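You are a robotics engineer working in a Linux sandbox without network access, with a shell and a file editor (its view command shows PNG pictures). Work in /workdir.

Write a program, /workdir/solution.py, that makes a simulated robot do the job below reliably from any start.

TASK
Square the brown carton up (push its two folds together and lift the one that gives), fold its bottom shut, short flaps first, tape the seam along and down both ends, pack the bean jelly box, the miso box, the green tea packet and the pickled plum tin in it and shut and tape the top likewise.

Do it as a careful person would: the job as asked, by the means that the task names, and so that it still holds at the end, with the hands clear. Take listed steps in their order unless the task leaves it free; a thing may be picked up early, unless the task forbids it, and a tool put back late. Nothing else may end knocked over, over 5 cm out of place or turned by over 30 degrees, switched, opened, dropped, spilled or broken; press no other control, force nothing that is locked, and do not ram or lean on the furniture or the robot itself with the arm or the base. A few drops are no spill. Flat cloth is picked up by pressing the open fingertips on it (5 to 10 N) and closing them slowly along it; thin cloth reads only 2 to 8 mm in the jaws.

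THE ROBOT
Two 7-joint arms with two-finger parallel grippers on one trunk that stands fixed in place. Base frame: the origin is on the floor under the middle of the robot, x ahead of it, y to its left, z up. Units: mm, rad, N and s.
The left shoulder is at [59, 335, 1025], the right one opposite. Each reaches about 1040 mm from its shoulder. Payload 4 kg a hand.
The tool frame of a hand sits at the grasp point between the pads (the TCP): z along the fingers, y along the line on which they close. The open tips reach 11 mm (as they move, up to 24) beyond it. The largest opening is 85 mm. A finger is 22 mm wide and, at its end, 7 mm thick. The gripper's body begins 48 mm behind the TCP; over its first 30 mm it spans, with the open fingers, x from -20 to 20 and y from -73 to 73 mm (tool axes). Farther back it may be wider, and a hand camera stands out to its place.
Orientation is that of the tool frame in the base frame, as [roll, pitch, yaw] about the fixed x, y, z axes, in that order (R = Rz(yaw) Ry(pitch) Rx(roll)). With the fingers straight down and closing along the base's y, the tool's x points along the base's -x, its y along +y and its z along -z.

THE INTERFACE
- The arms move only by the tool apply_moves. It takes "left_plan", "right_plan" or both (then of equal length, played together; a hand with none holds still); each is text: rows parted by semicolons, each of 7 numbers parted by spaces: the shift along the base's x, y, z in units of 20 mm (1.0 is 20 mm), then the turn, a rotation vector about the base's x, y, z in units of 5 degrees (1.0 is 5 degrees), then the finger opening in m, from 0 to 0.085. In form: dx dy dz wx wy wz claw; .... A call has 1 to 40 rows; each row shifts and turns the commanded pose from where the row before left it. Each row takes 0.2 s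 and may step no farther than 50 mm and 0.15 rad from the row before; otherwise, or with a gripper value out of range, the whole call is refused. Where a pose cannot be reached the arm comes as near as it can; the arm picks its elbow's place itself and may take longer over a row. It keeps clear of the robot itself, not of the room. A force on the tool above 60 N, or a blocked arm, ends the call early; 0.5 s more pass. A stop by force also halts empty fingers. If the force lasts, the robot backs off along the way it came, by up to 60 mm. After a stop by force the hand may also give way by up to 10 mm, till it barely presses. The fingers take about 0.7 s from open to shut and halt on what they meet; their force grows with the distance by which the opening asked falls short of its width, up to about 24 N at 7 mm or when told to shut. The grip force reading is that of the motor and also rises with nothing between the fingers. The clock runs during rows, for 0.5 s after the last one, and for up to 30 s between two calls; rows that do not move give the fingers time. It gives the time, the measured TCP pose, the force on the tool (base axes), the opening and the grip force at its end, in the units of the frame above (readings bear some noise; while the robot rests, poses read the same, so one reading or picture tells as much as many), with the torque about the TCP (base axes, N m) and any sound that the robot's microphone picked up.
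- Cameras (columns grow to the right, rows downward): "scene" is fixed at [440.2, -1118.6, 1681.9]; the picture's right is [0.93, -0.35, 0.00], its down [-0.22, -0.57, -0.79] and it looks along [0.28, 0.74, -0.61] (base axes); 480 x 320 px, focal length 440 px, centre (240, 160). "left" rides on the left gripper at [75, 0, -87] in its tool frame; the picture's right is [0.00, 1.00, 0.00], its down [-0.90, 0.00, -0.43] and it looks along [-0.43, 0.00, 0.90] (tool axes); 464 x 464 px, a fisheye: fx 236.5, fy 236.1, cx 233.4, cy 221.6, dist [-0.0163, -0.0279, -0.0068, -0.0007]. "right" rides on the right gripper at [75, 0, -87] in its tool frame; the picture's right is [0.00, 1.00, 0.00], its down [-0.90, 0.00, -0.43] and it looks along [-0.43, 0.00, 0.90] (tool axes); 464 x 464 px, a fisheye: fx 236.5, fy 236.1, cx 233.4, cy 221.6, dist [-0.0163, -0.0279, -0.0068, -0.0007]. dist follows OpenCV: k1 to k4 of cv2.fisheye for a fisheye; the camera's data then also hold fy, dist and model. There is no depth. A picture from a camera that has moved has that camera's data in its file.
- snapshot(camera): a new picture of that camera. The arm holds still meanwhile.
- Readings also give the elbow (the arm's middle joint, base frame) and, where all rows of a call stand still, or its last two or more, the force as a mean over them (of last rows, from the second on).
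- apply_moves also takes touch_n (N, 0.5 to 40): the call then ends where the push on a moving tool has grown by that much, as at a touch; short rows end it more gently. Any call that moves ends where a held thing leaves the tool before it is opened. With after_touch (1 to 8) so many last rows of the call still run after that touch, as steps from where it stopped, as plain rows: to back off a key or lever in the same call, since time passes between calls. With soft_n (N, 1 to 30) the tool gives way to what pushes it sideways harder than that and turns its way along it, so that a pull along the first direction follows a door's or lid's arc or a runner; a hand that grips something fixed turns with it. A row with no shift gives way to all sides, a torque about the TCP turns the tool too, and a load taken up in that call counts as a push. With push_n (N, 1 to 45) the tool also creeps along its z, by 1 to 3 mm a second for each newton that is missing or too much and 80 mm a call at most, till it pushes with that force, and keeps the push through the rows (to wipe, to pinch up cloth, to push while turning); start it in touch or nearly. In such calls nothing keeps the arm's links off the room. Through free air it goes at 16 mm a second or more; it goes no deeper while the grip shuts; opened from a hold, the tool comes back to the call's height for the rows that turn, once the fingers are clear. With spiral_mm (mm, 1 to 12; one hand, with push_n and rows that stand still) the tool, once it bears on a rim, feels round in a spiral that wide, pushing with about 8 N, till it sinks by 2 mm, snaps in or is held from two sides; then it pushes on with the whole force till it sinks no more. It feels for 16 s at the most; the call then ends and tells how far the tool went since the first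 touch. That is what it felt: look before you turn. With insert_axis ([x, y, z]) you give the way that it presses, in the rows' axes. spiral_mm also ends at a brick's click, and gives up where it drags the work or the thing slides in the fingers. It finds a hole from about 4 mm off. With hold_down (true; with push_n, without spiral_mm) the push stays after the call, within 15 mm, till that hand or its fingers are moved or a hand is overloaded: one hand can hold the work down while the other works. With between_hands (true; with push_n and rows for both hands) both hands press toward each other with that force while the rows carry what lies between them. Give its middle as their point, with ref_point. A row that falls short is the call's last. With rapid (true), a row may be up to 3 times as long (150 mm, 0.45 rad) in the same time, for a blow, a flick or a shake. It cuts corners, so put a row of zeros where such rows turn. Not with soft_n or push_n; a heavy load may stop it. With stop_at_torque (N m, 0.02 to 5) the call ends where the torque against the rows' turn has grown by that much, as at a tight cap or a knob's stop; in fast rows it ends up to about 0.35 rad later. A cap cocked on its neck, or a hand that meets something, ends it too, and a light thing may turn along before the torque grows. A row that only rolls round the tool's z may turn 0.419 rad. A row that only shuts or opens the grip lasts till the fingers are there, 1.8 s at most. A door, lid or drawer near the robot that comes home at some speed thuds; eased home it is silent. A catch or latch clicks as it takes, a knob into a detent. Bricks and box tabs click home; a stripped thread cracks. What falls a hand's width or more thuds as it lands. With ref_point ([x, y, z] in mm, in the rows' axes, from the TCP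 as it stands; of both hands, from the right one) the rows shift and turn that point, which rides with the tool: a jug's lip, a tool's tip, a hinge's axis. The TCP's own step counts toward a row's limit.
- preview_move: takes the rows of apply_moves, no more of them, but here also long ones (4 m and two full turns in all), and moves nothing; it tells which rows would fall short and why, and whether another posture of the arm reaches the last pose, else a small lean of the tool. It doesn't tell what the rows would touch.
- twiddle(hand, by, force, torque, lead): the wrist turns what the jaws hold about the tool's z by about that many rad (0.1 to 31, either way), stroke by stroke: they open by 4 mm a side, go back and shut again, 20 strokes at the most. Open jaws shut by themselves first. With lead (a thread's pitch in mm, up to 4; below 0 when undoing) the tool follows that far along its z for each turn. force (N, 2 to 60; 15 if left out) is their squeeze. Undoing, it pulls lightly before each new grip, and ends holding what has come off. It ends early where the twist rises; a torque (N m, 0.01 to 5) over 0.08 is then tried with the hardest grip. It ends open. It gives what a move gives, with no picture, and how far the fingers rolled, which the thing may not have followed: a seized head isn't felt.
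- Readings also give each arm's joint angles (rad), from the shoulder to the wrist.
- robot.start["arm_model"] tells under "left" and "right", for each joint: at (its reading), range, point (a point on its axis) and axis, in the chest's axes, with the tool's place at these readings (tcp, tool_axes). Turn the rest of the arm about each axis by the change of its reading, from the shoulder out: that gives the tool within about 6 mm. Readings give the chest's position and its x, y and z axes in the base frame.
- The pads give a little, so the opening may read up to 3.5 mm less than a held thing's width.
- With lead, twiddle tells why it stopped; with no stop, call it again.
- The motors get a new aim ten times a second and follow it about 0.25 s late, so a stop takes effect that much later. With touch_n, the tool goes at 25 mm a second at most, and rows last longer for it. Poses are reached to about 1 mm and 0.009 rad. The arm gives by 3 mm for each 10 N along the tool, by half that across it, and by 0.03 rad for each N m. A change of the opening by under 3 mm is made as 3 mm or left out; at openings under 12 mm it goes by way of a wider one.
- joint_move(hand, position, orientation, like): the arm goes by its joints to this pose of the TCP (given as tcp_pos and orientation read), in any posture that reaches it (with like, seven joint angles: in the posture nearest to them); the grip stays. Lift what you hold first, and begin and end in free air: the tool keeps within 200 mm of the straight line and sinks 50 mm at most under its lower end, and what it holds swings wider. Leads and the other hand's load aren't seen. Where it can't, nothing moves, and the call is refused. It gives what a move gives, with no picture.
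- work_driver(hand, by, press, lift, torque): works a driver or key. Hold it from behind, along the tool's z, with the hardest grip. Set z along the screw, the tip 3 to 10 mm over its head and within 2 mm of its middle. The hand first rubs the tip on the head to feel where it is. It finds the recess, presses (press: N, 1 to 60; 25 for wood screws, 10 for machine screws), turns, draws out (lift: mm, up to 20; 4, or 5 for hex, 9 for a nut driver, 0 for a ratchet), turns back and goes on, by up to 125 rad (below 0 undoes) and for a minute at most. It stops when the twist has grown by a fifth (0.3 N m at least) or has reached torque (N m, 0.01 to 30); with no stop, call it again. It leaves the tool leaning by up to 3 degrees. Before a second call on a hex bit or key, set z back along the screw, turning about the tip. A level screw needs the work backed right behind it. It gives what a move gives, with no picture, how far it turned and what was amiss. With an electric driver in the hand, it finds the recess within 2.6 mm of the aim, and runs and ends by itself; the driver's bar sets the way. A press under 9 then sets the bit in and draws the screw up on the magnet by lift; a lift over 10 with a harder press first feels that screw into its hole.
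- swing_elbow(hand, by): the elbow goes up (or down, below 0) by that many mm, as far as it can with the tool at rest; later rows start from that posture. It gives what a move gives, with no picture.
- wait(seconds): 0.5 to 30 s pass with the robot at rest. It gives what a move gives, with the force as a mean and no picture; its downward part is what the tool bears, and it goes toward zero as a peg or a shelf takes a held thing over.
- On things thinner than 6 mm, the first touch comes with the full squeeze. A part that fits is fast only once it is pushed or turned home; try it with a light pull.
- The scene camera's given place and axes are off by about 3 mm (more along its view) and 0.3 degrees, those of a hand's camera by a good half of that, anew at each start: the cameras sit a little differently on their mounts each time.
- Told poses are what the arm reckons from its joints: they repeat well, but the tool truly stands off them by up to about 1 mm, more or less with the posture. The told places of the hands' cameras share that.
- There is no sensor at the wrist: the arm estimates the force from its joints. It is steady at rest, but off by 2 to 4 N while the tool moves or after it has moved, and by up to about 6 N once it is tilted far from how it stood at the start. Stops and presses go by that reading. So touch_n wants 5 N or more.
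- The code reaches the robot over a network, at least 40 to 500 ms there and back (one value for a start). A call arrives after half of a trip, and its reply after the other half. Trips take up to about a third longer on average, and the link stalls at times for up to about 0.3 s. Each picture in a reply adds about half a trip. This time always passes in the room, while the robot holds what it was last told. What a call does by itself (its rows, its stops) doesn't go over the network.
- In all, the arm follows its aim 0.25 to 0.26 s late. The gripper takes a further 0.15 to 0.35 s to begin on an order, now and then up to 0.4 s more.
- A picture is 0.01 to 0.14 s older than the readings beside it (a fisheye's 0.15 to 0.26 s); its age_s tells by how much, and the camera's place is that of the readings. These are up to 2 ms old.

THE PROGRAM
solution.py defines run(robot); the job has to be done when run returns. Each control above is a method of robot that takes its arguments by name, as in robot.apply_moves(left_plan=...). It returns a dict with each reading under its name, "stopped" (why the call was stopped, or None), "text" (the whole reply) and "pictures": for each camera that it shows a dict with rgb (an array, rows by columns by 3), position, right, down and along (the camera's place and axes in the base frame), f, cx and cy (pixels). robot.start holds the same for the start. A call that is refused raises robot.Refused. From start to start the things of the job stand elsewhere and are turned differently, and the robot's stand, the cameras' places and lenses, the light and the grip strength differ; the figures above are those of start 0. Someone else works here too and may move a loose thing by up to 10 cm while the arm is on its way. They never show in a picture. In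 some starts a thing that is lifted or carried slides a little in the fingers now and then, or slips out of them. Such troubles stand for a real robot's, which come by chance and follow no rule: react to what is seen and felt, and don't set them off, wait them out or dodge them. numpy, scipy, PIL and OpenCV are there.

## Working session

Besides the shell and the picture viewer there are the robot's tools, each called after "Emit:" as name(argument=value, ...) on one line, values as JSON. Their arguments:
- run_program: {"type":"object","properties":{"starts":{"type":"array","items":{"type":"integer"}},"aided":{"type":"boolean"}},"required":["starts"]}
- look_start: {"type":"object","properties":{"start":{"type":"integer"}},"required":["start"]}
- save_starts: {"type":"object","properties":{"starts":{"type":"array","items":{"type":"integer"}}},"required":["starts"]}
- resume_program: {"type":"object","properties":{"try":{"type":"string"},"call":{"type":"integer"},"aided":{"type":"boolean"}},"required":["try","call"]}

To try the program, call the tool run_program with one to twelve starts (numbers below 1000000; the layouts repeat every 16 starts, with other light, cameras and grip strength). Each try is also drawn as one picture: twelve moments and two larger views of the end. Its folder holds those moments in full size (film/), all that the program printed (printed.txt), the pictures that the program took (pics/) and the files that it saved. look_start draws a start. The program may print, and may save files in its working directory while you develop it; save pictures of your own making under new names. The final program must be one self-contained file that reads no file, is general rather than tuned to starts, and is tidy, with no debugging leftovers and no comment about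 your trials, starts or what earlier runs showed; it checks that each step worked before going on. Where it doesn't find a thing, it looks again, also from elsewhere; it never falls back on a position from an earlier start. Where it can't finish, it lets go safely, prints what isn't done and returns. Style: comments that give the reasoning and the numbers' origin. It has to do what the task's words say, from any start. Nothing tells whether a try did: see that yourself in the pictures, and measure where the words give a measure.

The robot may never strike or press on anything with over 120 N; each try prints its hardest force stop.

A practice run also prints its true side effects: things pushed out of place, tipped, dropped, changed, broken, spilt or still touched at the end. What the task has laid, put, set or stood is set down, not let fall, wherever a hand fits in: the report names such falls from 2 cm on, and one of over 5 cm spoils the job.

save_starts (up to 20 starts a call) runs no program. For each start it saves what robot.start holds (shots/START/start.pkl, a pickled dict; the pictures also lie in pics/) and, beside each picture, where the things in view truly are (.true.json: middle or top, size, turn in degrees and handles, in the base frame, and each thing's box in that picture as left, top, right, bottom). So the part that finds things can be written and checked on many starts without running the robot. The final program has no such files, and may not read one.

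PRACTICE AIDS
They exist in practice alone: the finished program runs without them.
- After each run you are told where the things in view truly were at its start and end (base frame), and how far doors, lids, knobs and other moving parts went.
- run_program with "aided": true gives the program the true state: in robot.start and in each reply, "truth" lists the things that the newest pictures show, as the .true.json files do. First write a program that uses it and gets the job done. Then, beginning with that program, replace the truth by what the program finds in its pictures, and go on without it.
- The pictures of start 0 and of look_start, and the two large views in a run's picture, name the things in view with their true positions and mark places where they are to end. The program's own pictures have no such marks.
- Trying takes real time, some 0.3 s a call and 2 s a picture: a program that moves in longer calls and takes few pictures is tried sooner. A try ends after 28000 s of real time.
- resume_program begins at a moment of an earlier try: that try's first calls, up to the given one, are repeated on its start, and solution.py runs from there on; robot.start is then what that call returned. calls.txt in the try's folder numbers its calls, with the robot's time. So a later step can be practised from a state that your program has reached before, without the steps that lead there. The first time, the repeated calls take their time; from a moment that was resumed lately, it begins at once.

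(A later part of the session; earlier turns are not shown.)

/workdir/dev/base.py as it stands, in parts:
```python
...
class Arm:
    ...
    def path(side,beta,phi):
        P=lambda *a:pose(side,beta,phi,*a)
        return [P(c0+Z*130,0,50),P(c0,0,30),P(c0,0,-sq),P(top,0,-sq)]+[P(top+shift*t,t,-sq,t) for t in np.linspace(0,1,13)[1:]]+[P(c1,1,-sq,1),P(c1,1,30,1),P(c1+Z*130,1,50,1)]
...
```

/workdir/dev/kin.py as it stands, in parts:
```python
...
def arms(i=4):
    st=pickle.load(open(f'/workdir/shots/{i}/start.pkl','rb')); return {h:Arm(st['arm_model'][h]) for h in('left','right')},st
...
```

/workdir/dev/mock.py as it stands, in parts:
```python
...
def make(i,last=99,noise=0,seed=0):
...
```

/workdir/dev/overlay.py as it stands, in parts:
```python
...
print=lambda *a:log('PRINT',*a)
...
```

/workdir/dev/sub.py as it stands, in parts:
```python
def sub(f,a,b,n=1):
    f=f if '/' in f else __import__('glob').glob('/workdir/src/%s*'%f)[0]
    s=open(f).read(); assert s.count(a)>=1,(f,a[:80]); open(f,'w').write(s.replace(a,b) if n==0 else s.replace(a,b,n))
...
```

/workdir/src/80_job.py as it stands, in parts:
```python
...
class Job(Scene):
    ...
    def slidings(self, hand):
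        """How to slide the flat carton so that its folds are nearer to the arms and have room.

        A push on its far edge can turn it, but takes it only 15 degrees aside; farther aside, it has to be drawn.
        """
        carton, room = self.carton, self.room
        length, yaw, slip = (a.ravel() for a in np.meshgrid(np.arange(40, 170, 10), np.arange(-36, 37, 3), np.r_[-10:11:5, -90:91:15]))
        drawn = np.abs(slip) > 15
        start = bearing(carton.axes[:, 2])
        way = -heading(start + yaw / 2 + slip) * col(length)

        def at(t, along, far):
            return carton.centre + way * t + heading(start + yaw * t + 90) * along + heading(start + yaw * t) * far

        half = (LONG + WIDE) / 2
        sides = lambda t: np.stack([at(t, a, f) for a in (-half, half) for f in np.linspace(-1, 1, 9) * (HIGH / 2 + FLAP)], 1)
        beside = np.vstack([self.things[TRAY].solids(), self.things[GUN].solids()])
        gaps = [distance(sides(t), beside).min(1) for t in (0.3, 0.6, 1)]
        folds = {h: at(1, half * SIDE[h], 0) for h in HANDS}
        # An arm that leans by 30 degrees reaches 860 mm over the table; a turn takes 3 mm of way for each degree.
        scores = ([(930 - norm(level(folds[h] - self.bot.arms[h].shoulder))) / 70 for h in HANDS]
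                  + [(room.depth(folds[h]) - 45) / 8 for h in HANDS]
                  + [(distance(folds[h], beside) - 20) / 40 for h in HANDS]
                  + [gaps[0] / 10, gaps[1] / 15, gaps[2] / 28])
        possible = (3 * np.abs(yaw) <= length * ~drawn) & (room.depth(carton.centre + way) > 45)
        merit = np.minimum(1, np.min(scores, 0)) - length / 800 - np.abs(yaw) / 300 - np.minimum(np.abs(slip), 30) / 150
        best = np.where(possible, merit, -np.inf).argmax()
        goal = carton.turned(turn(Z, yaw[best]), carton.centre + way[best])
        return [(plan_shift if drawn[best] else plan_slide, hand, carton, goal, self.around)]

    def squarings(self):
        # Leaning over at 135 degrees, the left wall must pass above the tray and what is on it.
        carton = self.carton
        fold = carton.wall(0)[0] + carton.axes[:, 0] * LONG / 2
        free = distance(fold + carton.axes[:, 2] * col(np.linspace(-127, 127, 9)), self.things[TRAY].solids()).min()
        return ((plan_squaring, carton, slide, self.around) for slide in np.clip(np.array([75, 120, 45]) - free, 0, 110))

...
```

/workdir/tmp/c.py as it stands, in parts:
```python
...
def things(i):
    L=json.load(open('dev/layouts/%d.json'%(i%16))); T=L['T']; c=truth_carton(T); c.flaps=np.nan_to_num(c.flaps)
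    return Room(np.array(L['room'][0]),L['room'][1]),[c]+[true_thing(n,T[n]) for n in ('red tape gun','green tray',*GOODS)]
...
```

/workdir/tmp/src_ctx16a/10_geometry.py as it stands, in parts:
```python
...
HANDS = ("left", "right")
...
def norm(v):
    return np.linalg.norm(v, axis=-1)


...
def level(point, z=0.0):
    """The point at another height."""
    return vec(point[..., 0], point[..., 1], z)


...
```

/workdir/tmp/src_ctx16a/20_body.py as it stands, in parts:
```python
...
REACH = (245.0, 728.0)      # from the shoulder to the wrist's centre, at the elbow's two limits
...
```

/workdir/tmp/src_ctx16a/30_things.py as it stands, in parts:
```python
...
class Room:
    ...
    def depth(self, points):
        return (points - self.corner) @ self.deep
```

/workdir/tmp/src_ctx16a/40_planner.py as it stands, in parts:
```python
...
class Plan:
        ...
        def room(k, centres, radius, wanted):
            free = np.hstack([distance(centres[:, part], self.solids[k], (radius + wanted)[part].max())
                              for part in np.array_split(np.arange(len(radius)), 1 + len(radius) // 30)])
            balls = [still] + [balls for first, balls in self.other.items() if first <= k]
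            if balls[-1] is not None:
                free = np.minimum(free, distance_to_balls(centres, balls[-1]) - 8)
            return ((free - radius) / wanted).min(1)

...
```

```bash
cd /workdir; cat > tmp/d2.py <<'E'
import sys; sys.path.insert(0,'/workdir/dev')
from mock import *
for i in map(int,sys.argv[1].split(',')):
    G,r=make(i,2); n=G['norm']; lv=G['level']
    J=G['Job']; sc=J.slide_carton
    def s(j):
        c=j.carton; print(i,'before',np.round(c.centre),round(G['bearing'](c.axes[:,2])),'depth',round(j.room.depth(c.centre)))
        sc(j); c=j.carton; print('  after',np.round(c.centre),round(G['bearing'](c.axes[:,2])),'depth',round(j.room.depth(c.centre)),[round(o[2]) for o in j.squarings()])
    J.slide_carton=s
    G['run'](r); j=G['JOB'][0]; c=j.carton; a=j.bot.arms
    print('  squared',np.round(c.centre),round(G['bearing'](c.axes[:,0])),{h:int(n(lv(c.centre-a[h].shoulder))) for h in a},'spot',j.spot,j.seam,'room yaw',j.room.yaw,'tray',np.round(j.things[G['TRAY']].centre),'gun',np.round(j.things[G['GUN']].centre), {h:np.round(a[h].shoulder) for h in a})
E
python3 tmp/d2.py 10,11,13; sed -n 72,130p src/70_plans.py
```

```text
10 before [607. 320. 746.] 62 depth 168
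  after [582. 265. 746.] 59 depth 112 [46, 91, 16]
  squared [557. 280. 818.] 149 {'left': 502, 'right': 787} spot [607.2 221.9 740. ] -30.0 room yaw 44.0 tray [377. 541. 747.] gun [858. 145. 769.] {'left': array([  58.,  335., 1025.]), 'right': array([  64., -334., 1025.])}
11 before [685. 349. 746.] 37 depth 193
  after [654. 309. 746.] 37 depth 144 [28, 73, 0]
  squared [626. 347. 819.] 127 {'left': 566, 'right': 882} spot [630.6 270.8 740. ] -30.0 room yaw 45.0 tray [422. 564. 747.] gun [900. 148. 769.] {'left': array([  59.,  335., 1025.]), 'right': array([  64., -334., 1025.])}
13 before [679. 283. 746.] 45 depth 194
  after [632. 218. 746.] 54 depth 116 [34, 79, 4]
  squared [600. 242. 818.] 144 {'left': 548, 'right': 791} spot [607.1 222.2 740. ] -30.0 room yaw 43.0 tray [431. 502. 747.] gun [922.  88. 769.] {'left': array([  60.,  336., 1025.]), 'right': array([  56., -334., 1025.])}
    rising = lambda skew: Z * sind(skew) - along * cosd(skew)
    floor = lambda skew: carton.wall(0)[0] - along * np.interp(skew, (25, 75), (0, slide))

    def state(skew):
        return carton.but(skew=skew, centre=floor(skew) + rising(skew) * WIDE / 2)

    tilt = {h: plan.some(-58, 58) for h in HANDS}
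    spot = {h: far * col(plan.some(-32, 32)) for h in HANDS}
    roll = plan.any(0, 90, 180, 270)
    left = turn(along, tilt["left"]) @ frame(-Z, along) @ turn(Z, roll)
    # The left fingers lean away from the fold as far as they can with their leading edge at its hinge's height. Once
    # that edge has got a hold they lean much more, lifting the fold a little: else the upper layer would bear on their face.
    early = np.degrees(CARD / np.where(roll % 180, TIP_WIDTH, 2 * TIP_THICK))
    finger, biting, later = plan.any(-1, 1), plan.some(26, 36), plan.some(20, 45)
    right = turn(along, tilt["right"]) @ frame(-Z, -along * col(finger))
    beside = plan.some(5, 10)   # how far from the fold the left tips go down; the tray may be near
    plan.cost = {h: np.abs(tilt[h]) / 170 + norm(spot[h]) / 300 + ((36 - biting) / 80 + (10 - beside) / 30) * (h == "left") for h in HANDS}

    def stop(skew, press=0):
        more = (biting - early) * np.interp(skew, (2, 9, 20, 32), (0, 1, 1, 0)) + (later - early) * np.interp(skew, (40, 60), (0, 1))
        tool = turn(far, -early - more) @ left
        pose = touch(floor(skew) + along * LONG / 2 + spot["left"], tool, 0, -along)
        rise = TABLE + (0.3 if skew < 30 else 2) + touch(0 * Z, tool, 0, -Z).place[:, 2] - pose.place[:, 2]
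        face = (CARD - rise * cosd(skew)) / sind(skew) if skew > 50 else 0
        return (pose + Z * col(rise) + along * col(face)).pressing(-along * press)

    def lift(skew, press=0):
        # From 40 degrees on, the outer finger slips down past the corner till the inner one bears on the top. The fingers
        # stay steeper than the wall up to 70 degrees: a sharper corner would wedge in between them.
        tool = turn(far, np.interp(skew, (40, 70, 90, 135), (15, 20, 45, 22.5))) @ right
        corner = floor(skew) - along * LONG / 2 + spot["right"] + rising(skew) * WIDE
        down, out = (np.interp(skew, (40, 70, 90, 135), mm) for mm in ((-0.7, 9.3, 22.3, 18.2), (0, CARD, CARD, CARD)))
        point = corner - rising(max(skew, 70)) * down - rising(max(skew, 70) + 90) * out
        return touch(point, tool, gap, along, finger).pressing((along if skew < 80 else -rising(skew)) * press)

    flat = around(carton)
    for stage, height in (("start", 110), ("hover", 30), ("down", 8), ("low", 0)):
        plan.add(stage, flat, left=stop(2) + along * col(beside) + Z * height, right=lift(2) - along * 10 + Z * height)
    plan.add("squeeze", flat, left=stop(2, 14), right=lift(2, 14))
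    for stage, steps in (("crack", ((4, 14), (6, 14), (9, 14), (12, 14), (16, 13), (20, 12), (25, 10), (32, 8), (40, 6))),
                         ("raise", ((47, 5), (55, 4), (62, 3), (70, 2), (77, 2)))):
        for skew, press in steps:
            plan.add(stage, around(state(skew)), left=stop(skew, press), right=lift(skew, press))
    for skew, press in ((84, 3), (91, 9), (97, 15)):
        plan.add("upright", around(state(skew)), left=stop(skew), right=lift(skew, press))
    # Pressed down by its corner, the carton stays put without the left hand.
    away = stop(97).back(60) + along * 25 + Z * 30
    plan.add("let go", around(state(97)), left=away)
    plan.add("let go", around(state(97)), left=away + Z * 130)
    for skew, press in ((105, 12), (115, 8), (125, 6), (135, 6)):
        plan.add("beyond", around(state(skew)), right=lift(skew, press))
    plan.add("beyond", around(state(135)), right=lift(135).pressing(-rising(135) * 6 + rising(225) * 8))
    for skew in (135, 125, 115, 105, 95, 88):
        plan.add("back", around(state(skew)), right=lift(skew, 4))
    plan.result = state(90)
    plan.add("leave", around(plan.result), right=lift(88).back(45))
    plan.add("leave", around(plan.result), right=lift(88).back(90) + Z * 50)
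```

```bash
cd /workdir; grep -n "REACH" src/20_body.py | head; python3 - <<'E'
import sys; sys.path.insert(0,'dev')
from sub import *
sub('80','''        # An arm that leans by 30 degrees reaches 860 mm over the table; a turn takes 3 mm of way for each degree.
        scores = ([(930 - norm(level(folds[h] - self.bot.arms[h].shoulder))) / 70 for h in HANDS]
''','''        # An arm that leans by 30 degrees reaches 860 mm over the table; a turn takes 3 mm of way for each degree.
        # When the squared carton is turned, the left wrist starts 185 mm beyond where the left fold is now.
        scores = ([(930 - norm(level(folds[h] - self.bot.arms[h].shoulder))) / 70 for h in HANDS]
                  + [(norm(level(at(1, half + 185, 0) - self.bot.arms["left"].shoulder)) - REACH[0]) / 45]
''')
E
python3 tmp/d2.py 10,11,13; time python3 dev/mock.py 10,13 7
```

```text
9:REACH = (245.0, 728.0)      # from the shoulder to the wrist's centre, at the elbow's two limits
95:        return np.minimum((REACH[1] - span) / 30, (span - REACH[0]) / 40)
10 before [607. 320. 746.] 62 depth 168
  after [576. 257. 746.] 47 depth 102 [23, 68, 0]
  squared [571. 261. 818.] 137 {'left': 519, 'right': 781} spot [607.2 221.9 740. ] -30.0 room yaw 44.0 tray [377. 541. 747.] gun [858. 145. 769.] {'left': array([  58.,  335., 1025.]), 'right': array([  64., -334., 1025.])}
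11 before [685. 349. 746.] 37 depth 193
  after [654. 309. 746.] 37 depth 144 [28, 73, 0]
  squared [626. 347. 819.] 127 {'left': 566, 'right': 882} spot [630.6 270.8 740. ] -30.0 room yaw 45.0 tray [422. 564. 747.] gun [900. 148. 769.] {'left': array([  59.,  335., 1025.]), 'right': array([  64., -334., 1025.])}
13 before [679. 283. 746.] 45 depth 194
  after [632. 218. 746.] 54 depth 116 [34, 79, 4]
  squared [600. 242. 818.] 144 {'left': 548, 'right': 791} spot [607.1 222.2 740. ] -30.0 room yaw 43.0 tray [431. 502. 747.] gun [922.  88. 769.] {'left': array([  60.,  336., 1025.]), 'right': array([  56., -334., 1025.])}
10 spot [607.2 221.9 740. ] -30.0 SLID SLID | == END call 134 t=355 {'rip': 39, 'snap': 1} (77s)
13 spot [607.1 222.2 740. ] -30.0 7:tape=0.64 SLID SLID | == END call 135 t=363 {'rip': 39, 'snap': 1} (66s)
real	1m17.669s
user	2m10.478s
sys	0m0.763s
```

```bash
cd /workdir; python3 dev/build.py; python3 -c "import ast;ast.parse(open('solution.py').read())"; grep -n "^RESUME\|^LAST\|^FILM\|^VERBOSE" solution.py | cut -c1-150
```

```text
2434:LAST=99; TRUTH=True; RESUME=''; FILM=('',); VERBOSE=True; MOCK=False; LOG=[]
```

Emit:
run_program(starts=[609,611,612,613,614,615,616,618,619,620,621,622], aided=true)

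```text
start 609: the program ran to its end; ended at 1206 s after 429 calls; force stops 0; side effects: none; picture: runs/078_start609/film.png
truly, at the start (base frame, mm): bean jelly box middle [635.0, 127.0, 758.0], turned 168.0 degrees; brown carton inside top [623.0, -94.0, 818.0], turned -104.0 degrees; miso box middle [691.0, 195.0, 764.0], turned 168.0 degrees; green tea packet middle [708.0, 275.0, 762.0], turned 168.0 degrees; pickled plum tin middle [606.0, 258.0, 765.0], turned 168.0 degrees; brown carton back bottom flap middle [545.0, -230.0, 751.0], turned to 0.0 degrees (shut 90.0, open 0.0); brown carton back wall middle [631.0, -251.0, 751.0], turned to 178.0 degrees (shut 90.0, open 0.0); brown carton front bottom flap middle [580.0, -84.0, 742.0], turned to 0.0 degrees (shut 90.0, open 0.0); brown carton left bottom flap middle [592.0, -51.0, 748.0], turned to 0.0 degrees (shut 90.0, open 0.0); green tray middle [653.0, 207.0, 747.0], turned 168.0 degrees; brown carton back top flap middle [718.0, -271.0, 751.0], turned to 0.0 degrees (shut 90.0, open 0.0); brown carton left wall middle [675.0, -71.0, 748.0], turned to 2.0 degrees (shut 90.0, open 0.0); brown carton front top flap middle [753.0, -126.0, 742.0], turned to 0.0 degrees (shut 90.0, open 0.0); brown carton left top flap middle [757.0, -91.0, 748.0], turned to 0.0 degrees (shut 90.0, open 0.0); red tape gun middle [692.0, -473.0, 769.0], turned 11.0 degrees
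truly, at the end (base frame, mm): brown carton middle [561.0, -140.0, 792.0], turned 142.0 degrees; red tape gun middle [683.0, -477.0, 769.0], turned 14.0 degrees; brown carton right top flap middle [550.0, -33.0, 839.0], turned to 90.0 degrees (shut 90.0, open 0.0); brown carton right wall middle [519.0, -10.0, 792.0], turned to 89.2 degrees (shut 90.0, open 0.0); brown carton back top flap middle [631.0, -48.0, 843.0], turned to 90.3 degrees (shut 90.0, open 0.0); brown carton back wall middle [654.0, -18.0, 792.0], turned to 90.8 degrees (shut 90.0, open 0.0); green tray middle [653.0, 207.0, 747.0], turned 168.0 degrees; brown carton front top flap middle [584.0, -110.0, 843.0], turned to 90.2 degrees (shut 90.0, open 0.0); yellow t-shirt middle [885.0, -708.0, 772.0], its own corners (two of the hem, then the upper outer ends) [[879.0, -629.0, 741.0], [888.0, -702.0, 741.0], [786.0, -757.0, 741.0], [961.0, -654.0, 741.0]], the middle of its top edge [861.0, -792.0, 745.0], 20% lying open; brown carton left top flap middle [665.0, -125.0, 839.0], turned to 90.0 degrees (shut 90.0, open 0.0); brown carton left wall middle [696.0, -148.0, 792.0], turned to 89.2 degrees (shut 90.0, open 0.0)
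truly, parts that move: brown carton back bottom flap turns from 90 (shut) to 0 (open) degrees: 0 at the start, 0 to 90.5 on the way, 90 at the end; brown carton back wall turns from 90 (shut) to 0 (open) degrees: 178 at the start, 45 to 178 on the way, 90.8 at the end; brown carton front bottom flap turns from 90 (shut) to 0 (open) degrees: 0 at the start, 0 to 90.4 on the way, 90 at the end; brown carton left bottom flap turns from 90 (shut) to 0 (open) degrees: 0 at the start, -0.1 to 117 on the way, 89.7 at the end; brown carton back top flap turns from 90 (shut) to 0 (open) degrees: 0 at the start, -1.2 to 90.3 on the way, 90.3 at the end; brown carton left wall turns from 90 (shut) to 0 (open) degrees: 2 at the start, 2 to 135 on the way, 89.2 at the end; brown carton front top flap turns from 90 (shut) to 0 (open) degrees: 0 at the start, -0.2 to 90.3 on the way, 90.2 at the end; brown carton left top flap turns from 90 (shut) to 0 (open) degrees: 0 at the start, -0.7 to 102.3 on the way, 90 at the end

start 611: the program ran to its end; ended at 732 s after 150 calls; force stops 0; side effects: none; picture: runs/078_start611/film.png
truly, at the start (base frame, mm): brown carton middle [414.0, -622.0, 742.0], turned -150.0 degrees; bean jelly box middle [642.0, -309.0, 758.0], turned -26.0 degrees; brown carton inside top [391.0, -584.0, 818.0], turned -150.0 degrees; miso box middle [572.0, -361.0, 764.0], turned -26.0 degrees; green tea packet middle [535.0, -435.0, 762.0], turned -26.0 degrees; pickled plum tin middle [638.0, -443.0, 765.0], turned -26.0 degrees; brown carton left bottom flap middle [401.0, -531.0, 748.0], turned to 0.0 degrees (shut 90.0, open 0.0); brown carton front bottom flap middle [369.0, -545.0, 742.0], turned to 0.0 degrees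 (shut 90.0, open 0.0); brown carton left wall middle [444.0, -604.0, 748.0], turned to 2.0 degrees (shut 90.0, open 0.0); brown carton left top flap middle [487.0, -678.0, 748.0], turned to 0.0 degrees (shut 90.0, open 0.0); brown carton back bottom flap middle [240.0, -621.0, 751.0], turned to 0.0 degrees (shut 90.0, open 0.0); brown carton front top flap middle [459.0, -699.0, 742.0], turned to 0.0 degrees (shut 90.0, open 0.0); brown carton back wall middle [284.0, -698.0, 751.0], turned to 178.0 degrees (shut 90.0, open 0.0); brown carton right bottom flap middle [211.0, -642.0, 744.0], turned to -0.0 degrees (shut 90.0, open 0.0); brown carton back top flap middle [329.0, -775.0, 751.0], turned to 0.0 degrees (shut 90.0, open 0.0); green tray middle [606.0, -383.0, 747.0], turned -26.0 degrees
truly, at the end (base frame, mm): brown carton middle [330.0, -535.0, 742.0], turned -126.0 degrees; bean jelly box middle [642.0, -309.0, 758.0], turned -26.0 degrees; brown carton inside top [295.0, -508.0, 818.0], turned -126.0 degrees; miso box middle [572.0, -361.0, 764.0], turned -26.0 degrees; green tea packet middle [535.0, -435.0, 762.0], turned -26.0 degrees; pickled plum tin middle [638.0, -443.0, 765.0], turned -26.0 degrees; brown carton left wall middle [352.0, -506.0, 752.0], turned to 4.9 degrees (shut 90.0, open 0.0); brown carton right wall middle [221.0, -684.0, 748.0], turned to 4.9 degrees (shut 90.0, open 0.0); brown carton back wall middle [242.0, -655.0, 758.0], turned to 175.1 degrees (shut 90.0, open 0.0); brown carton left top flap middle [420.0, -557.0, 752.0], turned to 0.0 degrees (shut 90.0, open 0.0); brown carton back top flap middle [313.0, -708.0, 758.0], turned to 0.5 degrees (shut 90.0, open 0.0); brown carton left bottom flap middle [283.0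, -456.0, 752.0], turned to 0.0 degrees (shut 90.0, open 0.0); brown carton right bottom flap middle [152.0, -633.0, 748.0], turned to -0.0 degrees (shut 90.0, open 0.0); brown carton back bottom flap middle [170.0, -602.0, 758.0], turned to 0.0 degrees (shut 90.0, open 0.0); brown carton front top flap middle [402.0, -588.0, 742.0], turned to 0.0 degrees (shut 90.0, open 0.0); brown carton front bottom flap middle [259.0, -482.0, 742.0], turned to 0.0 degrees (shut 90.0, open 0.0)
truly, parts that move: brown carton left bottom flap turns from 90 (shut) to 0 (open) degrees: 0 at the start, 0 to 0 on the way, 0 at the end; brown carton front bottom flap turns from 90 (shut) to 0 (open) degrees: 0 at the start, 0 to 0 on the way, 0 at the end; brown carton left wall turns from 90 (shut) to 0 (open) degrees: 2 at the start, 2 to 72.7 on the way, 4.9 at the end; brown carton left top flap turns from 90 (shut) to 0 (open) degrees: 0 at the start, 0 to 0 on the way, 0 at the end; brown carton back bottom flap turns from 90 (shut) to 0 (open) degrees: 0 at the start, 0 to 0 on the way, 0 at the end; brown carton front top flap turns from 90 (shut) to 0 (open) degrees: 0 at the start, 0 to 0 on the way, 0 at the end; brown carton back wall turns from 90 (shut) to 0 (open) degrees: 178 at the start, 107.3 to 178 on the way, 175.1 at the end; brown carton right bottom flap turns from 90 (shut) to 0 (open) degrees: -0 at the start, -0 to -0 on the way, -0 at the end

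start 612: the program ran to its end; ended at 1081 s after 410 calls; force stops 0; side effects: none; picture: runs/078_start612/film.png
truly, at the start (base frame, mm): bean jelly box middle [741.0, 259.0, 758.0], turned -91.0 degrees; brown carton inside top [613.0, -27.0, 818.0], turned -94.0 degrees; miso box middle [664.0, 301.0, 764.0], turned -91.0 degrees; green tea packet middle [582.0, 302.0, 762.0], turned -91.0 degrees; pickled plum tin middle [618.0, 205.0, 765.0], turned -91.0 degrees; brown carton back bottom flap middle [558.0, -173.0, 751.0], turned to 0.0 degrees (shut 90.0, open 0.0); brown carton front bottom flap middle [569.0, -24.0, 742.0], turned to 0.0 degrees (shut 90.0, open 0.0); brown carton left bottom flap middle [575.0, 11.0, 748.0], turned to 0.0 degrees (shut 90.0, open 0.0); green tray middle [659.0, 261.0, 747.0], turned -91.0 degrees; brown carton back wall middle [647.0, -180.0, 751.0], turned to 178.0 degrees (shut 90.0, open 0.0); brown carton left wall middle [660.0, 5.0, 748.0], turned to 2.0 degrees (shut 90.0, open 0.0); brown carton back top flap middle [735.0, -186.0, 751.0], turned to 0.0 degrees (shut 90.0, open 0.0); brown carton left top flap middle [745.0, -1.0, 748.0], turned to 0.0 degrees (shut 90.0, open 0.0); brown carton front top flap middle [746.0, -36.0, 742.0], turned to 0.0 degrees (shut 90.0, open 0.0)
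truly, at the end (base frame, mm): brown carton middle [572.0, -77.0, 792.0], turned 147.0 degrees; brown carton back top flap middle [637.0, 29.0, 866.0], turned to 52.3 degrees (shut 90.0, open 0.0); brown carton right top flap middle [551.0, 29.0, 840.0], turned to 88.0 degrees (shut 90.0, open 0.0); brown carton front top flap middle [589.0, -51.0, 866.0], turned to 52.5 degrees (shut 90.0, open 0.0); brown carton right wall middle [519.0, 49.0, 792.0], turned to 88.7 degrees (shut 90.0, open 0.0); brown carton left top flap middle [674.0, -52.0, 840.0], turned to 88.0 degrees (shut 90.0, open 0.0); brown carton back wall middle [653.0, 54.0, 792.0], turned to 91.3 degrees (shut 90.0, open 0.0); brown carton right bottom flap middle [551.0, 29.0, 745.0], turned to 89.7 degrees (shut 90.0, open 0.0); brown carton left wall middle [707.0, -72.0, 792.0], turned to 88.7 degrees (shut 90.0, open 0.0); red tape gun middle [821.0, -38.0, 789.0], turned 112.0 degrees; green tray middle [659.0, 261.0, 747.0], turned -91.0 degrees
truly, parts that move: brown carton back bottom flap turns from 90 (shut) to 0 (open) degrees: 0 at the start, 0 to 90.5 on the way, 90 at the end; brown carton front bottom flap turns from 90 (shut) to 0 (open) degrees: 0 at the start, 0 to 90.3 on the way, 90 at the end; brown carton left bottom flap turns from 90 (shut) to 0 (open) degrees: 0 at the start, -0.1 to 116.3 on the way, 89.7 at the end; brown carton back wall turns from 90 (shut) to 0 (open) degrees: 178 at the start, 45 to 178 on the way, 91.3 at the end; brown carton left wall turns from 90 (shut) to 0 (open) degrees: 2 at the start, 2 to 135 on the way, 88.7 at the end; brown carton back top flap turns from 90 (shut) to 0 (open) degrees: 0 at the start, -2.9 to 90.3 on the way, 52.3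 at the end; brown carton left top flap turns from 90 (shut) to 0 (open) degrees: 0 at the start, -0.8 to 103.2 on the way, 88 at the end; brown carton front top flap turns from 90 (shut) to 0 (open) degrees: 0 at the start, 0 to 90.3 on the way, 52.5 at the end

start 613: the program ran to its end; ended at 1181 s after 427 calls; force stops 0; side effects: none; picture: runs/078_start613/film.png
truly, at the start (base frame, mm): bean jelly box middle [723.0, 153.0, 758.0], turned -90.0 degrees; brown carton inside top [642.0, -86.0, 818.0], turned -82.0 degrees; miso box middle [646.0, 194.0, 764.0], turned -90.0 degrees; green tea packet middle [564.0, 195.0, 762.0], turned -90.0 degrees; pickled plum tin middle [601.0, 98.0, 765.0], turned -90.0 degrees; green tray middle [641.0, 154.0, 747.0], turned -90.0 degrees; brown carton front bottom flap middle [598.0, -92.0, 742.0], turned to 0.0 degrees (shut 90.0, open 0.0); brown carton left bottom flap middle [597.0, -57.0, 748.0], turned to 0.0 degrees (shut 90.0, open 0.0); brown carton back bottom flap middle [619.0, -241.0, 751.0], turned to 0.0 degrees (shut 90.0, open 0.0); brown carton right bottom flap middle [627.0, -275.0, 744.0], turned to -0.0 degrees (shut 90.0, open 0.0); brown carton left wall middle [681.0, -46.0, 748.0], turned to 2.0 degrees (shut 90.0, open 0.0); brown carton back wall middle [707.0, -229.0, 751.0], turned to 178.0 degrees (shut 90.0, open 0.0); brown carton right wall middle [712.0, -264.0, 744.0], turned to 2.0 degrees (shut 90.0, open 0.0); brown carton left top flap middle [766.0, -34.0, 748.0], turned to 0.0 degrees (shut 90.0, open 0.0)
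truly, at the end (base frame, mm): brown carton middle [573.0, -194.0, 792.0], turned 136.0 degrees; red tape gun middle [722.0, -469.0, 769.0], turned -13.0 degrees; brown carton right top flap middle [572.0, -84.0, 839.0], turned to 90.0 degrees (shut 90.0, open 0.0); brown carton right wall middle [544.0, -58.0, 792.0], turned to 87.4 degrees (shut 90.0, open 0.0); brown carton back top flap middle [649.0, -107.0, 843.0], turned to 90.3 degrees (shut 90.0, open 0.0); brown carton left wall middle [704.0, -214.0, 792.0], turned to 87.4 degrees (shut 90.0, open 0.0); brown carton left top flap middle [676.0, -189.0, 839.0], turned to 90.0 degrees (shut 90.0, open 0.0); brown carton front top flap middle [600.0, -166.0, 843.0], turned to 90.2 degrees (shut 90.0, open 0.0); brown carton back wall middle [675.0, -79.0, 792.0], turned to 92.6 degrees (shut 90.0, open 0.0); green tray middle [641.0, 154.0, 747.0], turned -90.0 degrees; yellow t-shirt middle [886.0, -708.0, 772.0], its own corners (two of the hem, then the upper outer ends) [[879.0, -629.0, 741.0], [888.0, -701.0, 741.0], [786.0, -757.0, 741.0], [961.0, -653.0, 741.0]], the middle of its top edge [861.0, -792.0, 745.0], 20% lying open
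truly, parts that move: brown carton front bottom flap turns from 90 (shut) to 0 (open) degrees: 0 at the start, 0 to 90.4 on the way, 90 at the end; brown carton left bottom flap turns from 90 (shut) to 0 (open) degrees: 0 at the start, 0 to 115.7 on the way, 89.7 at the end; brown carton back bottom flap turns from 90 (shut) to 0 (open) degrees: 0 at the start, -0.7 to 90.3 on the way, 90 at the end; brown carton right bottom flap turns from 90 (shut) to 0 (open) degrees: -0 at the start, -0.1 to 115.3 on the way, 89.7 at the end; brown carton left wall turns from 90 (shut) to 0 (open) degrees: 2 at the start, 2 to 135 on the way, 87.4 at the end; brown carton back wall turns from 90 (shut) to 0 (open) degrees: 178 at the start, 45 to 178 on the way, 92.6 at the end; brown carton right wall turns from 90 (shut) to 0 (open) degrees: 2 at the start, 2 to 135 on the way, 87.4 at the end; brown carton left top flap turns from 90 (shut) to 0 (open) degrees: 0 at the start, -0.6 to 102.5 on the way, 90 at the end

start 614: the program ran to its end; ended at 1153 s after 443 calls; force stops 0; side effects: none; picture: runs/078_start614/film.png
truly, at the start (base frame, mm): bean jelly box middle [728.0, 142.0, 758.0], turned -92.0 degrees; brown carton inside top [625.0, -87.0, 818.0], turned -100.0 degrees; miso box middle [651.0, 185.0, 764.0], turned -92.0 degrees; green tea packet middle [569.0, 187.0, 762.0], turned -92.0 degrees; pickled plum tin middle [604.0, 90.0, 765.0], turned -92.0 degrees; brown carton back bottom flap middle [555.0, -227.0, 751.0], turned to 0.0 degrees (shut 90.0, open 0.0); brown carton right bottom flap middle [553.0, -262.0, 744.0], turned to -0.0 degrees (shut 90.0, open 0.0); brown carton back wall middle [642.0, -242.0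, 751.0], turned to 178.0 degrees (shut 90.0, open 0.0); brown carton front bottom flap middle [582.0, -79.0, 742.0], turned to 0.0 degrees (shut 90.0, open 0.0); brown carton back top flap middle [730.0, -258.0, 751.0], turned to 0.0 degrees (shut 90.0, open 0.0); brown carton left bottom flap middle [592.0, -45.0, 748.0], turned to 0.0 degrees (shut 90.0, open 0.0); brown carton left wall middle [675.0, -60.0, 748.0], turned to 2.0 degrees (shut 90.0, open 0.0); green tray middle [646.0, 145.0, 747.0], turned -92.0 degrees; brown carton front top flap middle [756.0, -111.0, 742.0], turned to 0.0 degrees (shut 90.0, open 0.0); red tape gun middle [688.0, -452.0, 769.0], turned -4.0 degrees; brown carton left top flap middle [759.0, -75.0, 748.0], turned to 0.0 degrees (shut 90.0, open 0.0)
truly, at the end (base frame, mm): brown carton middle [556.0, -189.0, 792.0], turned 133.0 degrees; red tape gun middle [686.0, -455.0, 769.0], turned -4.0 degrees; brown carton right top flap middle [560.0, -80.0, 839.0], turned to 89.9 degrees (shut 90.0, open 0.0); brown carton back top flap middle [636.0, -105.0, 843.0], turned to 90.3 degrees (shut 90.0, open 0.0); brown carton right wall middle [533.0, -53.0, 792.0], turned to 87.9 degrees (shut 90.0, open 0.0); green tray middle [646.0, 145.0, 747.0], turned -92.0 degrees; brown carton left wall middle [687.0, -215.0, 792.0], turned to 87.9 degrees (shut 90.0, open 0.0); brown carton left top flap middle [659.0, -188.0, 839.0], turned to 89.9 degrees (shut 90.0, open 0.0); brown carton back wall middle [664.0, -79.0, 792.0], turned to 92.1 degrees (shut 90.0, open 0.0); brown carton front top flap middle [583.0, -162.0, 843.0], turned to 90.2 degrees (shut 90.0, open 0.0); yellow t-shirt middle [886.0, -708.0, 772.0], its own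 corners (two of the hem, then the upper outer ends) [[879.0, -629.0, 741.0], [888.0, -701.0, 741.0], [786.0, -757.0, 741.0], [961.0, -653.0, 741.0]], the middle of its top edge [861.0, -792.0, 745.0], 20% lying open; tea towel middle [895.0, 233.0, 757.0], its own corners [[934.0, 361.0, 741.0], [906.0, 268.0, 741.0], [786.0, 141.0, 741.0], [999.0, 177.0, 741.0]], 30% lying open
truly, parts that move: brown carton back bottom flap turns from 90 (shut) to 0 (open) degrees: 0 at the start, 0 to 90.5 on the way, 90 at the end; brown carton right bottom flap turns from 90 (shut) to 0 (open) degrees: -0 at the start, -0.2 to 117.1 on the way, 89.7 at the end; brown carton back wall turns from 90 (shut) to 0 (open) degrees: 178 at the start, 45 to 178 on the way, 92.1 at the end; brown carton front bottom flap turns from 90 (shut) to 0 (open) degrees: 0 at the start, -0.1 to 90.4 on the way, 90 at the end; brown carton back top flap turns from 90 (shut) to 0 (open) degrees: 0 at the start, -0.2 to 90.5 on the way, 90.3 at the end; brown carton left bottom flap turns from 90 (shut) to 0 (open) degrees: 0 at the start, 0 to 114.5 on the way, 89.7 at the end; brown carton left wall turns from 90 (shut) to 0 (open) degrees: 2 at the start, 2 to 135 on the way, 87.9 at the end; brown carton front top flap turns from 90 (shut) to 0 (open) degrees: 0 at the start, -1 to 90.3 on the way, 90.2 at the end

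start 615: the program ran to its end; ended at 1115 s after 442 calls; force stops 0; side effects: none; picture: runs/078_start615/film.png
truly, at the start (base frame, mm): bean jelly box middle [564.0, 171.0, 758.0], turned 100.0 degrees; brown carton inside top [635.0, -105.0, 818.0], turned -90.0 degrees; miso box middle [648.0, 145.0, 764.0], turned 100.0 degrees; green tea packet middle [729.0, 158.0, 762.0], turned 100.0 degrees; pickled plum tin middle [675.0, 247.0, 765.0], turned 100.0 degrees; brown carton back bottom flap middle [591.0, -255.0, 751.0], turned to 0.0 degrees (shut 90.0, open 0.0); brown carton front bottom flap middle [591.0, -105.0, 742.0], turned to 0.0 degrees (shut 90.0, open 0.0); brown carton left bottom flap middle [595.0, -70.0, 748.0], turned to 0.0 degrees (shut 90.0, open 0.0); brown carton right bottom flap middle [595.0, -290.0, 744.0], turned to -0.0 degrees (shut 90.0, open 0.0); brown carton back wall middle [680.0, -255.0, 751.0], turned to 178.0 degrees (shut 90.0, open 0.0); green tray middle [645.0, 185.0, 747.0], turned 100.0 degrees; brown carton left wall middle [680.0, -70.0, 748.0], turned to 2.0 degrees (shut 90.0, open 0.0); brown carton right wall middle [680.0, -291.0, 744.0], turned to 2.0 degrees (shut 90.0, open 0.0); brown carton back top flap middle [769.0, -255.0, 751.0], turned to 0.0 degrees (shut 90.0, open 0.0); brown carton front top flap middle [769.0, -105.0, 742.0], turned to 0.0 degrees (shut 90.0, open 0.0); brown carton left top flap middle [765.0, -70.0, 748.0], turned to 0.0 degrees (shut 90.0, open 0.0)
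truly, at the end (base frame, mm): brown carton middle [570.0, -168.0, 792.0], turned 139.0 degrees; red tape gun middle [711.0, -490.0, 769.0], turned -1.0 degrees; brown carton right top flap middle [563.0, -59.0, 839.0], turned to 90.0 degrees (shut 90.0, open 0.0); green tray middle [645.0, 185.0, 747.0], turned 100.0 degrees; brown carton right wall middle [533.0, -35.0, 792.0], turned to 87.6 degrees (shut 90.0, open 0.0); brown carton back top flap middle [640.0, -77.0, 843.0], turned to 90.3 degrees (shut 90.0, open 0.0); brown carton back wall middle [665.0, -48.0, 792.0], turned to 92.4 degrees (shut 90.0, open 0.0); brown carton front top flap middle [595.0, -139.0, 843.0], turned to 90.2 degrees (shut 90.0, open 0.0); yellow t-shirt middle [885.0, -708.0, 772.0], its own corners (two of the hem, then the upper outer ends) [[879.0, -629.0, 741.0], [888.0, -702.0, 741.0], [786.0, -757.0, 741.0], [961.0, -654.0, 741.0]], the middle of its top edge [861.0, -792.0, 745.0], 20% lying open; brown carton left wall middle [702.0, -181.0, 792.0], turned to 87.6 degrees (shut 90.0, open 0.0); brown carton left top flap middle [672.0, -157.0, 839.0], turned to 90.0 degrees (shut 90.0, open 0.0); tea towel middle [896.0, 233.0, 757.0], its own corners [[934.0, 361.0, 741.0], [906.0, 267.0, 741.0], [786.0, 140.0, 741.0], [999.0, 177.0, 741.0]], 30% lying open
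truly, parts that move: brown carton back bottom flap turns from 90 (shut) to 0 (open) degrees: 0 at the start, 0 to 90.5 on the way, 90 at the end; brown carton front bottom flap turns from 90 (shut) to 0 (open) degrees: 0 at the start, -0.1 to 90.3 on the way, 90 at the end; brown carton left bottom flap turns from 90 (shut) to 0 (open) degrees: 0 at the start, -0.2 to 122.4 on the way, 89.7 at the end; brown carton right bottom flap turns from 90 (shut) to 0 (open) degrees: -0 at the start, -0.3 to 115.6 on the way, 89.7 at the end; brown carton back wall turns from 90 (shut) to 0 (open) degrees: 178 at the start, 45 to 178 on the way, 92.4 at the end; brown carton left wall turns from 90 (shut) to 0 (open) degrees: 2 at the start, 2 to 135 on the way, 87.6 at the end; brown carton right wall turns from 90 (shut) to 0 (open) degrees: 2 at the start, 2 to 135 on the way, 87.6 at the end; brown carton back top flap turns from 90 (shut) to 0 (open) degrees: 0 at the start, -1.4 to 90.3 on the way, 90.3 at the end

start 616: the program ran to its end; ended at 1139 s after 439 calls; force stops 0; side effects: none; picture: runs/078_start616/film.png
truly, at the start (base frame, mm): bean jelly box middle [666.0, -284.0, 758.0], turned -57.0 degrees; brown carton inside top [398.0, -538.0, 818.0], turned -159.0 degrees; miso box middle [579.0, -293.0, 764.0], turned -57.0 degrees; green tea packet middle [510.0, -338.0, 762.0], turned -57.0 degrees; pickled plum tin middle [594.0, -398.0, 765.0], turned -57.0 degrees; brown carton left wall middle [447.0, -567.0, 748.0], turned to 2.0 degrees (shut 90.0, open 0.0); brown carton left top flap middle [478.0, -646.0, 748.0], turned to 0.0 degrees (shut 90.0, open 0.0); brown carton left bottom flap middle [416.0, -488.0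, 748.0], turned to 0.0 degrees (shut 90.0, open 0.0); brown carton front top flap middle [447.0, -663.0, 742.0], turned to 0.0 degrees (shut 90.0, open 0.0); brown carton front bottom flap middle [382.0, -497.0, 742.0], turned to 0.0 degrees (shut 90.0, open 0.0); brown carton back wall middle [275.0, -635.0, 751.0], turned to 178.0 degrees (shut 90.0, open 0.0); green tray middle [598.0, -329.0, 747.0], turned -57.0 degrees; tea towel middle [763.0, -504.0, 757.0], its own corners [[880.0, -440.0, 741.0], [794.0, -486.0, 741.0], [620.0, -492.0, 741.0], [796.0, -617.0, 741.0]], 30% lying open; brown carton back top flap middle [307.0, -717.0, 751.0], turned to 0.0 degrees (shut 90.0, open 0.0); brown carton back bottom flap middle [242.0, -552.0, 751.0], turned to 0.0 degrees (shut 90.0, open 0.0); brown carton right wall middle [242.0, -648.0, 744.0], turned to 2.0 degrees (shut 90.0, open 0.0)
truly, at the end (base frame, mm): brown carton middle [386.0, -461.0, 792.0], turned -15.0 degrees; red tape gun middle [163.0, -832.0, 769.0], turned -51.0 degrees; brown carton front top flap middle [376.0, -498.0, 843.0], turned to 90.3 degrees (shut 90.0, open 0.0); brown carton left top flap middle [296.0, -517.0, 839.0], turned to 90.0 degrees (shut 90.0, open 0.0); brown carton left wall middle [259.0, -507.0, 792.0], turned to 89.2 degrees (shut 90.0, open 0.0); brown carton back wall middle [348.0, -610.0, 792.0], turned to 90.8 degrees (shut 90.0, open 0.0); brown carton back top flap middle [358.0, -574.0, 843.0], turned to 90.1 degrees (shut 90.0, open 0.0); green tray middle [598.0, -329.0, 747.0], turned -57.0 degrees; yellow t-shirt middle [90.0, -1162.0, 772.0], its own corners (two of the hem, then the upper outer ends) [[142.0, -1102.0, 741.0], [97.0, -1159.0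, 741.0], [-14.0, -1126.0, 741.0], [182.0, -1177.0, 741.0]], the middle of its top edge [14.0, -1204.0, 745.0], 20% lying open
truly, parts that move: brown carton left wall turns from 90 (shut) to 0 (open) degrees: 2 at the start, 2 to 135.1 on the way, 89.2 at the end; brown carton left top flap turns from 90 (shut) to 0 (open) degrees: 0 at the start, 0 to 99.3 on the way, 90 at the end; brown carton left bottom flap turns from 90 (shut) to 0 (open) degrees: 0 at the start, -0.2 to 115.8 on the way, 89.7 at the end; brown carton front top flap turns from 90 (shut) to 0 (open) degrees: 0 at the start, -3.4 to 90.6 on the way, 90.3 at the end; brown carton front bottom flap turns from 90 (shut) to 0 (open) degrees: 0 at the start, 0 to 90.5 on the way, 90 at the end; brown carton back wall turns from 90 (shut) to 0 (open) degrees: 178 at the start, 45 to 178 on the way, 90.8 at the end; brown carton back top flap turns from 90 (shut) to 0 (open) degrees: 0 at the start, 0 to 90.3 on the way, 90.1 at the end; brown carton back bottom flap turns from 90 (shut) to 0 (open) degrees: 0 at the start, 0 to 90.4 on the way, 90 at the end

start 618: the program ran to its end; ended at 17 s after 5 calls; force stops 0; side effects: none; picture: runs/078_start618/film.png
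truly, at the start (base frame, mm): brown carton middle [540.0, 355.0, 742.0], turned -28.0 degrees; bean jelly box middle [436.0, 598.0, 758.0], turned -46.0 degrees; brown carton inside top [520.0, 316.0, 818.0], turned -28.0 degrees; miso box middle [352.0, 573.0, 764.0], turned -46.0 degrees; green tea packet middle [293.0, 516.0, 762.0], turned -46.0 degrees; pickled plum tin middle [388.0, 473.0, 765.0], turned -46.0 degrees; green tray middle [377.0, 541.0, 747.0], turned -46.0 degrees; brown carton left top flap middle [549.0, 447.0, 748.0], turned to 0.0 degrees (shut 90.0, open 0.0); brown carton left wall middle [509.0, 372.0, 748.0], turned to 2.0 degrees (shut 90.0, open 0.0); brown carton front top flap middle [582.0, 434.0, 742.0], turned to 0.0 degrees (shut 90.0, open 0.0); brown carton left bottom flap middle [470.0, 297.0, 748.0], turned to 0.0 degrees (shut 90.0, open 0.0); brown carton front bottom flap middle [499.0, 277.0, 742.0], turned to 0.0 degrees (shut 90.0, open 0.0); tea towel middle [504.0, 763.0, 757.0], its own corners [[440.0, 880.0, 741.0], [486.0, 795.0, 741.0], [492.0, 620.0, 741.0], [616.0, 796.0, 741.0]], 30% lying open; brown carton back bottom flap middle [631.0, 207.0, 751.0], turned to 0.0 degrees (shut 90.0, open 0.0); brown carton back top flap middle [714.0, 364.0, 751.0], turned to 0.0 degrees (shut 90.0, open 0.0); brown carton back wall middle [673.0, 285.0, 751.0], turned to 178.0 degrees (shut 90.0, open 0.0)
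truly, at the end (base frame, mm): brown carton middle [540.0, 355.0, 742.0], turned -28.0 degrees; bean jelly box middle [436.0, 598.0, 758.0], turned -46.0 degrees; brown carton inside top [520.0, 316.0, 818.0], turned -28.0 degrees; miso box middle [352.0, 573.0, 764.0], turned -46.0 degrees; green tea packet middle [293.0, 516.0, 762.0], turned -46.0 degrees; pickled plum tin middle [388.0, 473.0, 765.0], turned -46.0 degrees; brown carton back bottom flap middle [631.0, 207.0, 751.0], turned to 0.0 degrees (shut 90.0, open 0.0); brown carton left bottom flap middle [470.0, 297.0, 748.0], turned to 0.0 degrees (shut 90.0, open 0.0); brown carton front bottom flap middle [499.0, 277.0, 742.0], turned to 0.0 degrees (shut 90.0, open 0.0); brown carton back wall middle [673.0, 285.0, 751.0], turned to 178.0 degrees (shut 90.0, open 0.0)
truly, parts that move: brown carton left top flap turns from 90 (shut) to 0 (open) degrees: 0 at the start, 0 to 0 on the way, 0 at the end; brown carton left wall turns from 90 (shut) to 0 (open) degrees: 2 at the start, 2 to 2 on the way, 2 at the end; brown carton front top flap turns from 90 (shut) to 0 (open) degrees: 0 at the start, 0 to 0 on the way, 0 at the end; brown carton left bottom flap turns from 90 (shut) to 0 (open) degrees: 0 at the start, 0 to 0 on the way, 0 at the end; brown carton front bottom flap turns from 90 (shut) to 0 (open) degrees: 0 at the start, 0 to 0 on the way, 0 at the end; brown carton back bottom flap turns from 90 (shut) to 0 (open) degrees: 0 at the start, 0 to 0 on the way, 0 at the end; brown carton back top flap turns from 90 (shut) to 0 (open) degrees: 0 at the start, 0 to 0 on the way, 0 at the end; brown carton back wall turns from 90 (shut) to 0 (open) degrees: 178 at the start, 178 to 178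 on the way, 178 at the end

start 619: the program ran to its end; ended at 742 s after 250 calls; force stops 0; side effects: none; picture: runs/078_start619/film.png
truly, at the start (base frame, mm): brown carton middle [640.0, 409.0, 742.0], turned -53.0 degrees; bean jelly box middle [482.0, 620.0, 758.0], turned -47.0 degrees; brown carton inside top [604.0, 382.0, 818.0], turned -53.0 degrees; miso box middle [397.0, 596.0, 764.0], turned -47.0 degrees; green tea packet middle [337.0, 540.0, 762.0], turned -47.0 degrees; pickled plum tin middle [431.0, 496.0, 765.0], turned -47.0 degrees; green tray middle [422.0, 564.0, 747.0], turned -47.0 degrees; brown carton left wall middle [619.0, 437.0, 748.0], turned to 2.0 degrees (shut 90.0, open 0.0); brown carton left bottom flap middle [551.0, 386.0, 748.0], turned to 0.0 degrees (shut 90.0, open 0.0); brown carton left top flap middle [687.0, 488.0, 748.0], turned to 0.0 degrees (shut 90.0, open 0.0); tea towel middle [539.0, 798.0, 757.0], its own corners [[476.0, 915.0, 741.0], [522.0, 830.0, 741.0], [527.0, 655.0, 741.0], [652.0, 831.0, 741.0]], 30% lying open; brown carton front bottom flap middle [569.0, 355.0, 742.0], turned to 0.0 degrees (shut 90.0, open 0.0); brown carton front top flap middle [711.0, 462.0, 742.0], turned to 0.0 degrees (shut 90.0, open 0.0); brown carton back wall middle [730.0, 289.0, 751.0], turned to 178.0 degrees (shut 90.0, open 0.0)
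truly, at the end (base frame, mm): brown carton middle [590.0, 208.0, 866.0], turned -29.0 degrees; bean jelly box middle [482.0, 620.0, 758.0], turned -47.0 degrees; brown carton inside top [627.0, 276.0, 911.0], turned -29.0 degrees; miso box middle [397.0, 596.0, 764.0], turned -47.0 degrees; green tea packet middle [337.0, 540.0, 762.0], turned -47.0 degrees; brown carton right wall middle [724.0, 222.0, 866.0], turned to 90.7 degrees (shut 90.0, open 0.0); brown carton right top flap middle [724.0, 222.0, 782.0], turned to -0.1 degrees (shut 90.0, open 0.0); red tape gun middle [901.0, 151.0, 769.0], turned 33.0 degrees; brown carton right bottom flap middle [691.0, 240.0, 913.0], turned to 90.0 degrees (shut 90.0, open 0.0); brown carton front bottom flap middle [609.0, 242.0, 917.0], turned to 90.3 degrees (shut 90.0, open 0.0); brown carton left bottom flap middle [562.0, 312.0, 913.0], turned to 90.0 degrees (shut 90.0, open 0.0); brown carton front top flap middle [591.0, 209.0, 778.0], turned to 1.9 degrees (shut 90.0, open 0.0); brown carton back bottom flap middle [644.0, 310.0, 917.0], turned to 90.3 degrees (shut 90.0, open 0.0); brown carton left wall middle [528.0, 330.0, 866.0], turned to 90.7 degrees (shut 90.0, open 0.0); brown carton back wall middle [663.0, 344.0, 866.0], turned to 89.3 degrees (shut 90.0, open 0.0); brown carton back top flap middle [662.0, 343.0, 778.0], turned to 0.9 degrees (shut 90.0, open 0.0)
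truly, parts that move: brown carton left wall turns from 90 (shut) to 0 (open) degrees: 2 at the start, 2 to 135 on the way, 90.7 at the end; brown carton left bottom flap turns from 90 (shut) to 0 (open) degrees: 0 at the start, -0.6 to 118.4 on the way, 90 at the end; brown carton left top flap turns from 90 (shut) to 0 (open) degrees: 0 at the start, 0 to 0 on the way, -0 at the end; brown carton front bottom flap turns from 90 (shut) to 0 (open) degrees: 0 at the start, 0 to 90.7 on the way, 90.3 at the end; brown carton front top flap turns from 90 (shut) to 0 (open) degrees: 0 at the start, -0.5 to 3.4 on the way, 1.9 at the end; brown carton back wall turns from 90 (shut) to 0 (open) degrees: 178 at the start, 45 to 178 on the way, 89.3 at the end; brown carton back bottom flap turns from 90 (shut) to 0 (open) degrees: 0 at the start, 0 to 90.3 on the way, 90.3 at the end; brown carton right bottom flap turns from 90 (shut) to 0 (open) degrees: -0 at the start, -0.3 to 108.4 on the way, 90 at the end

start 620: the program ran to its end; ended at 1306 s after 497 calls; force stops 0; side effects: none; picture: runs/078_start620/film.png
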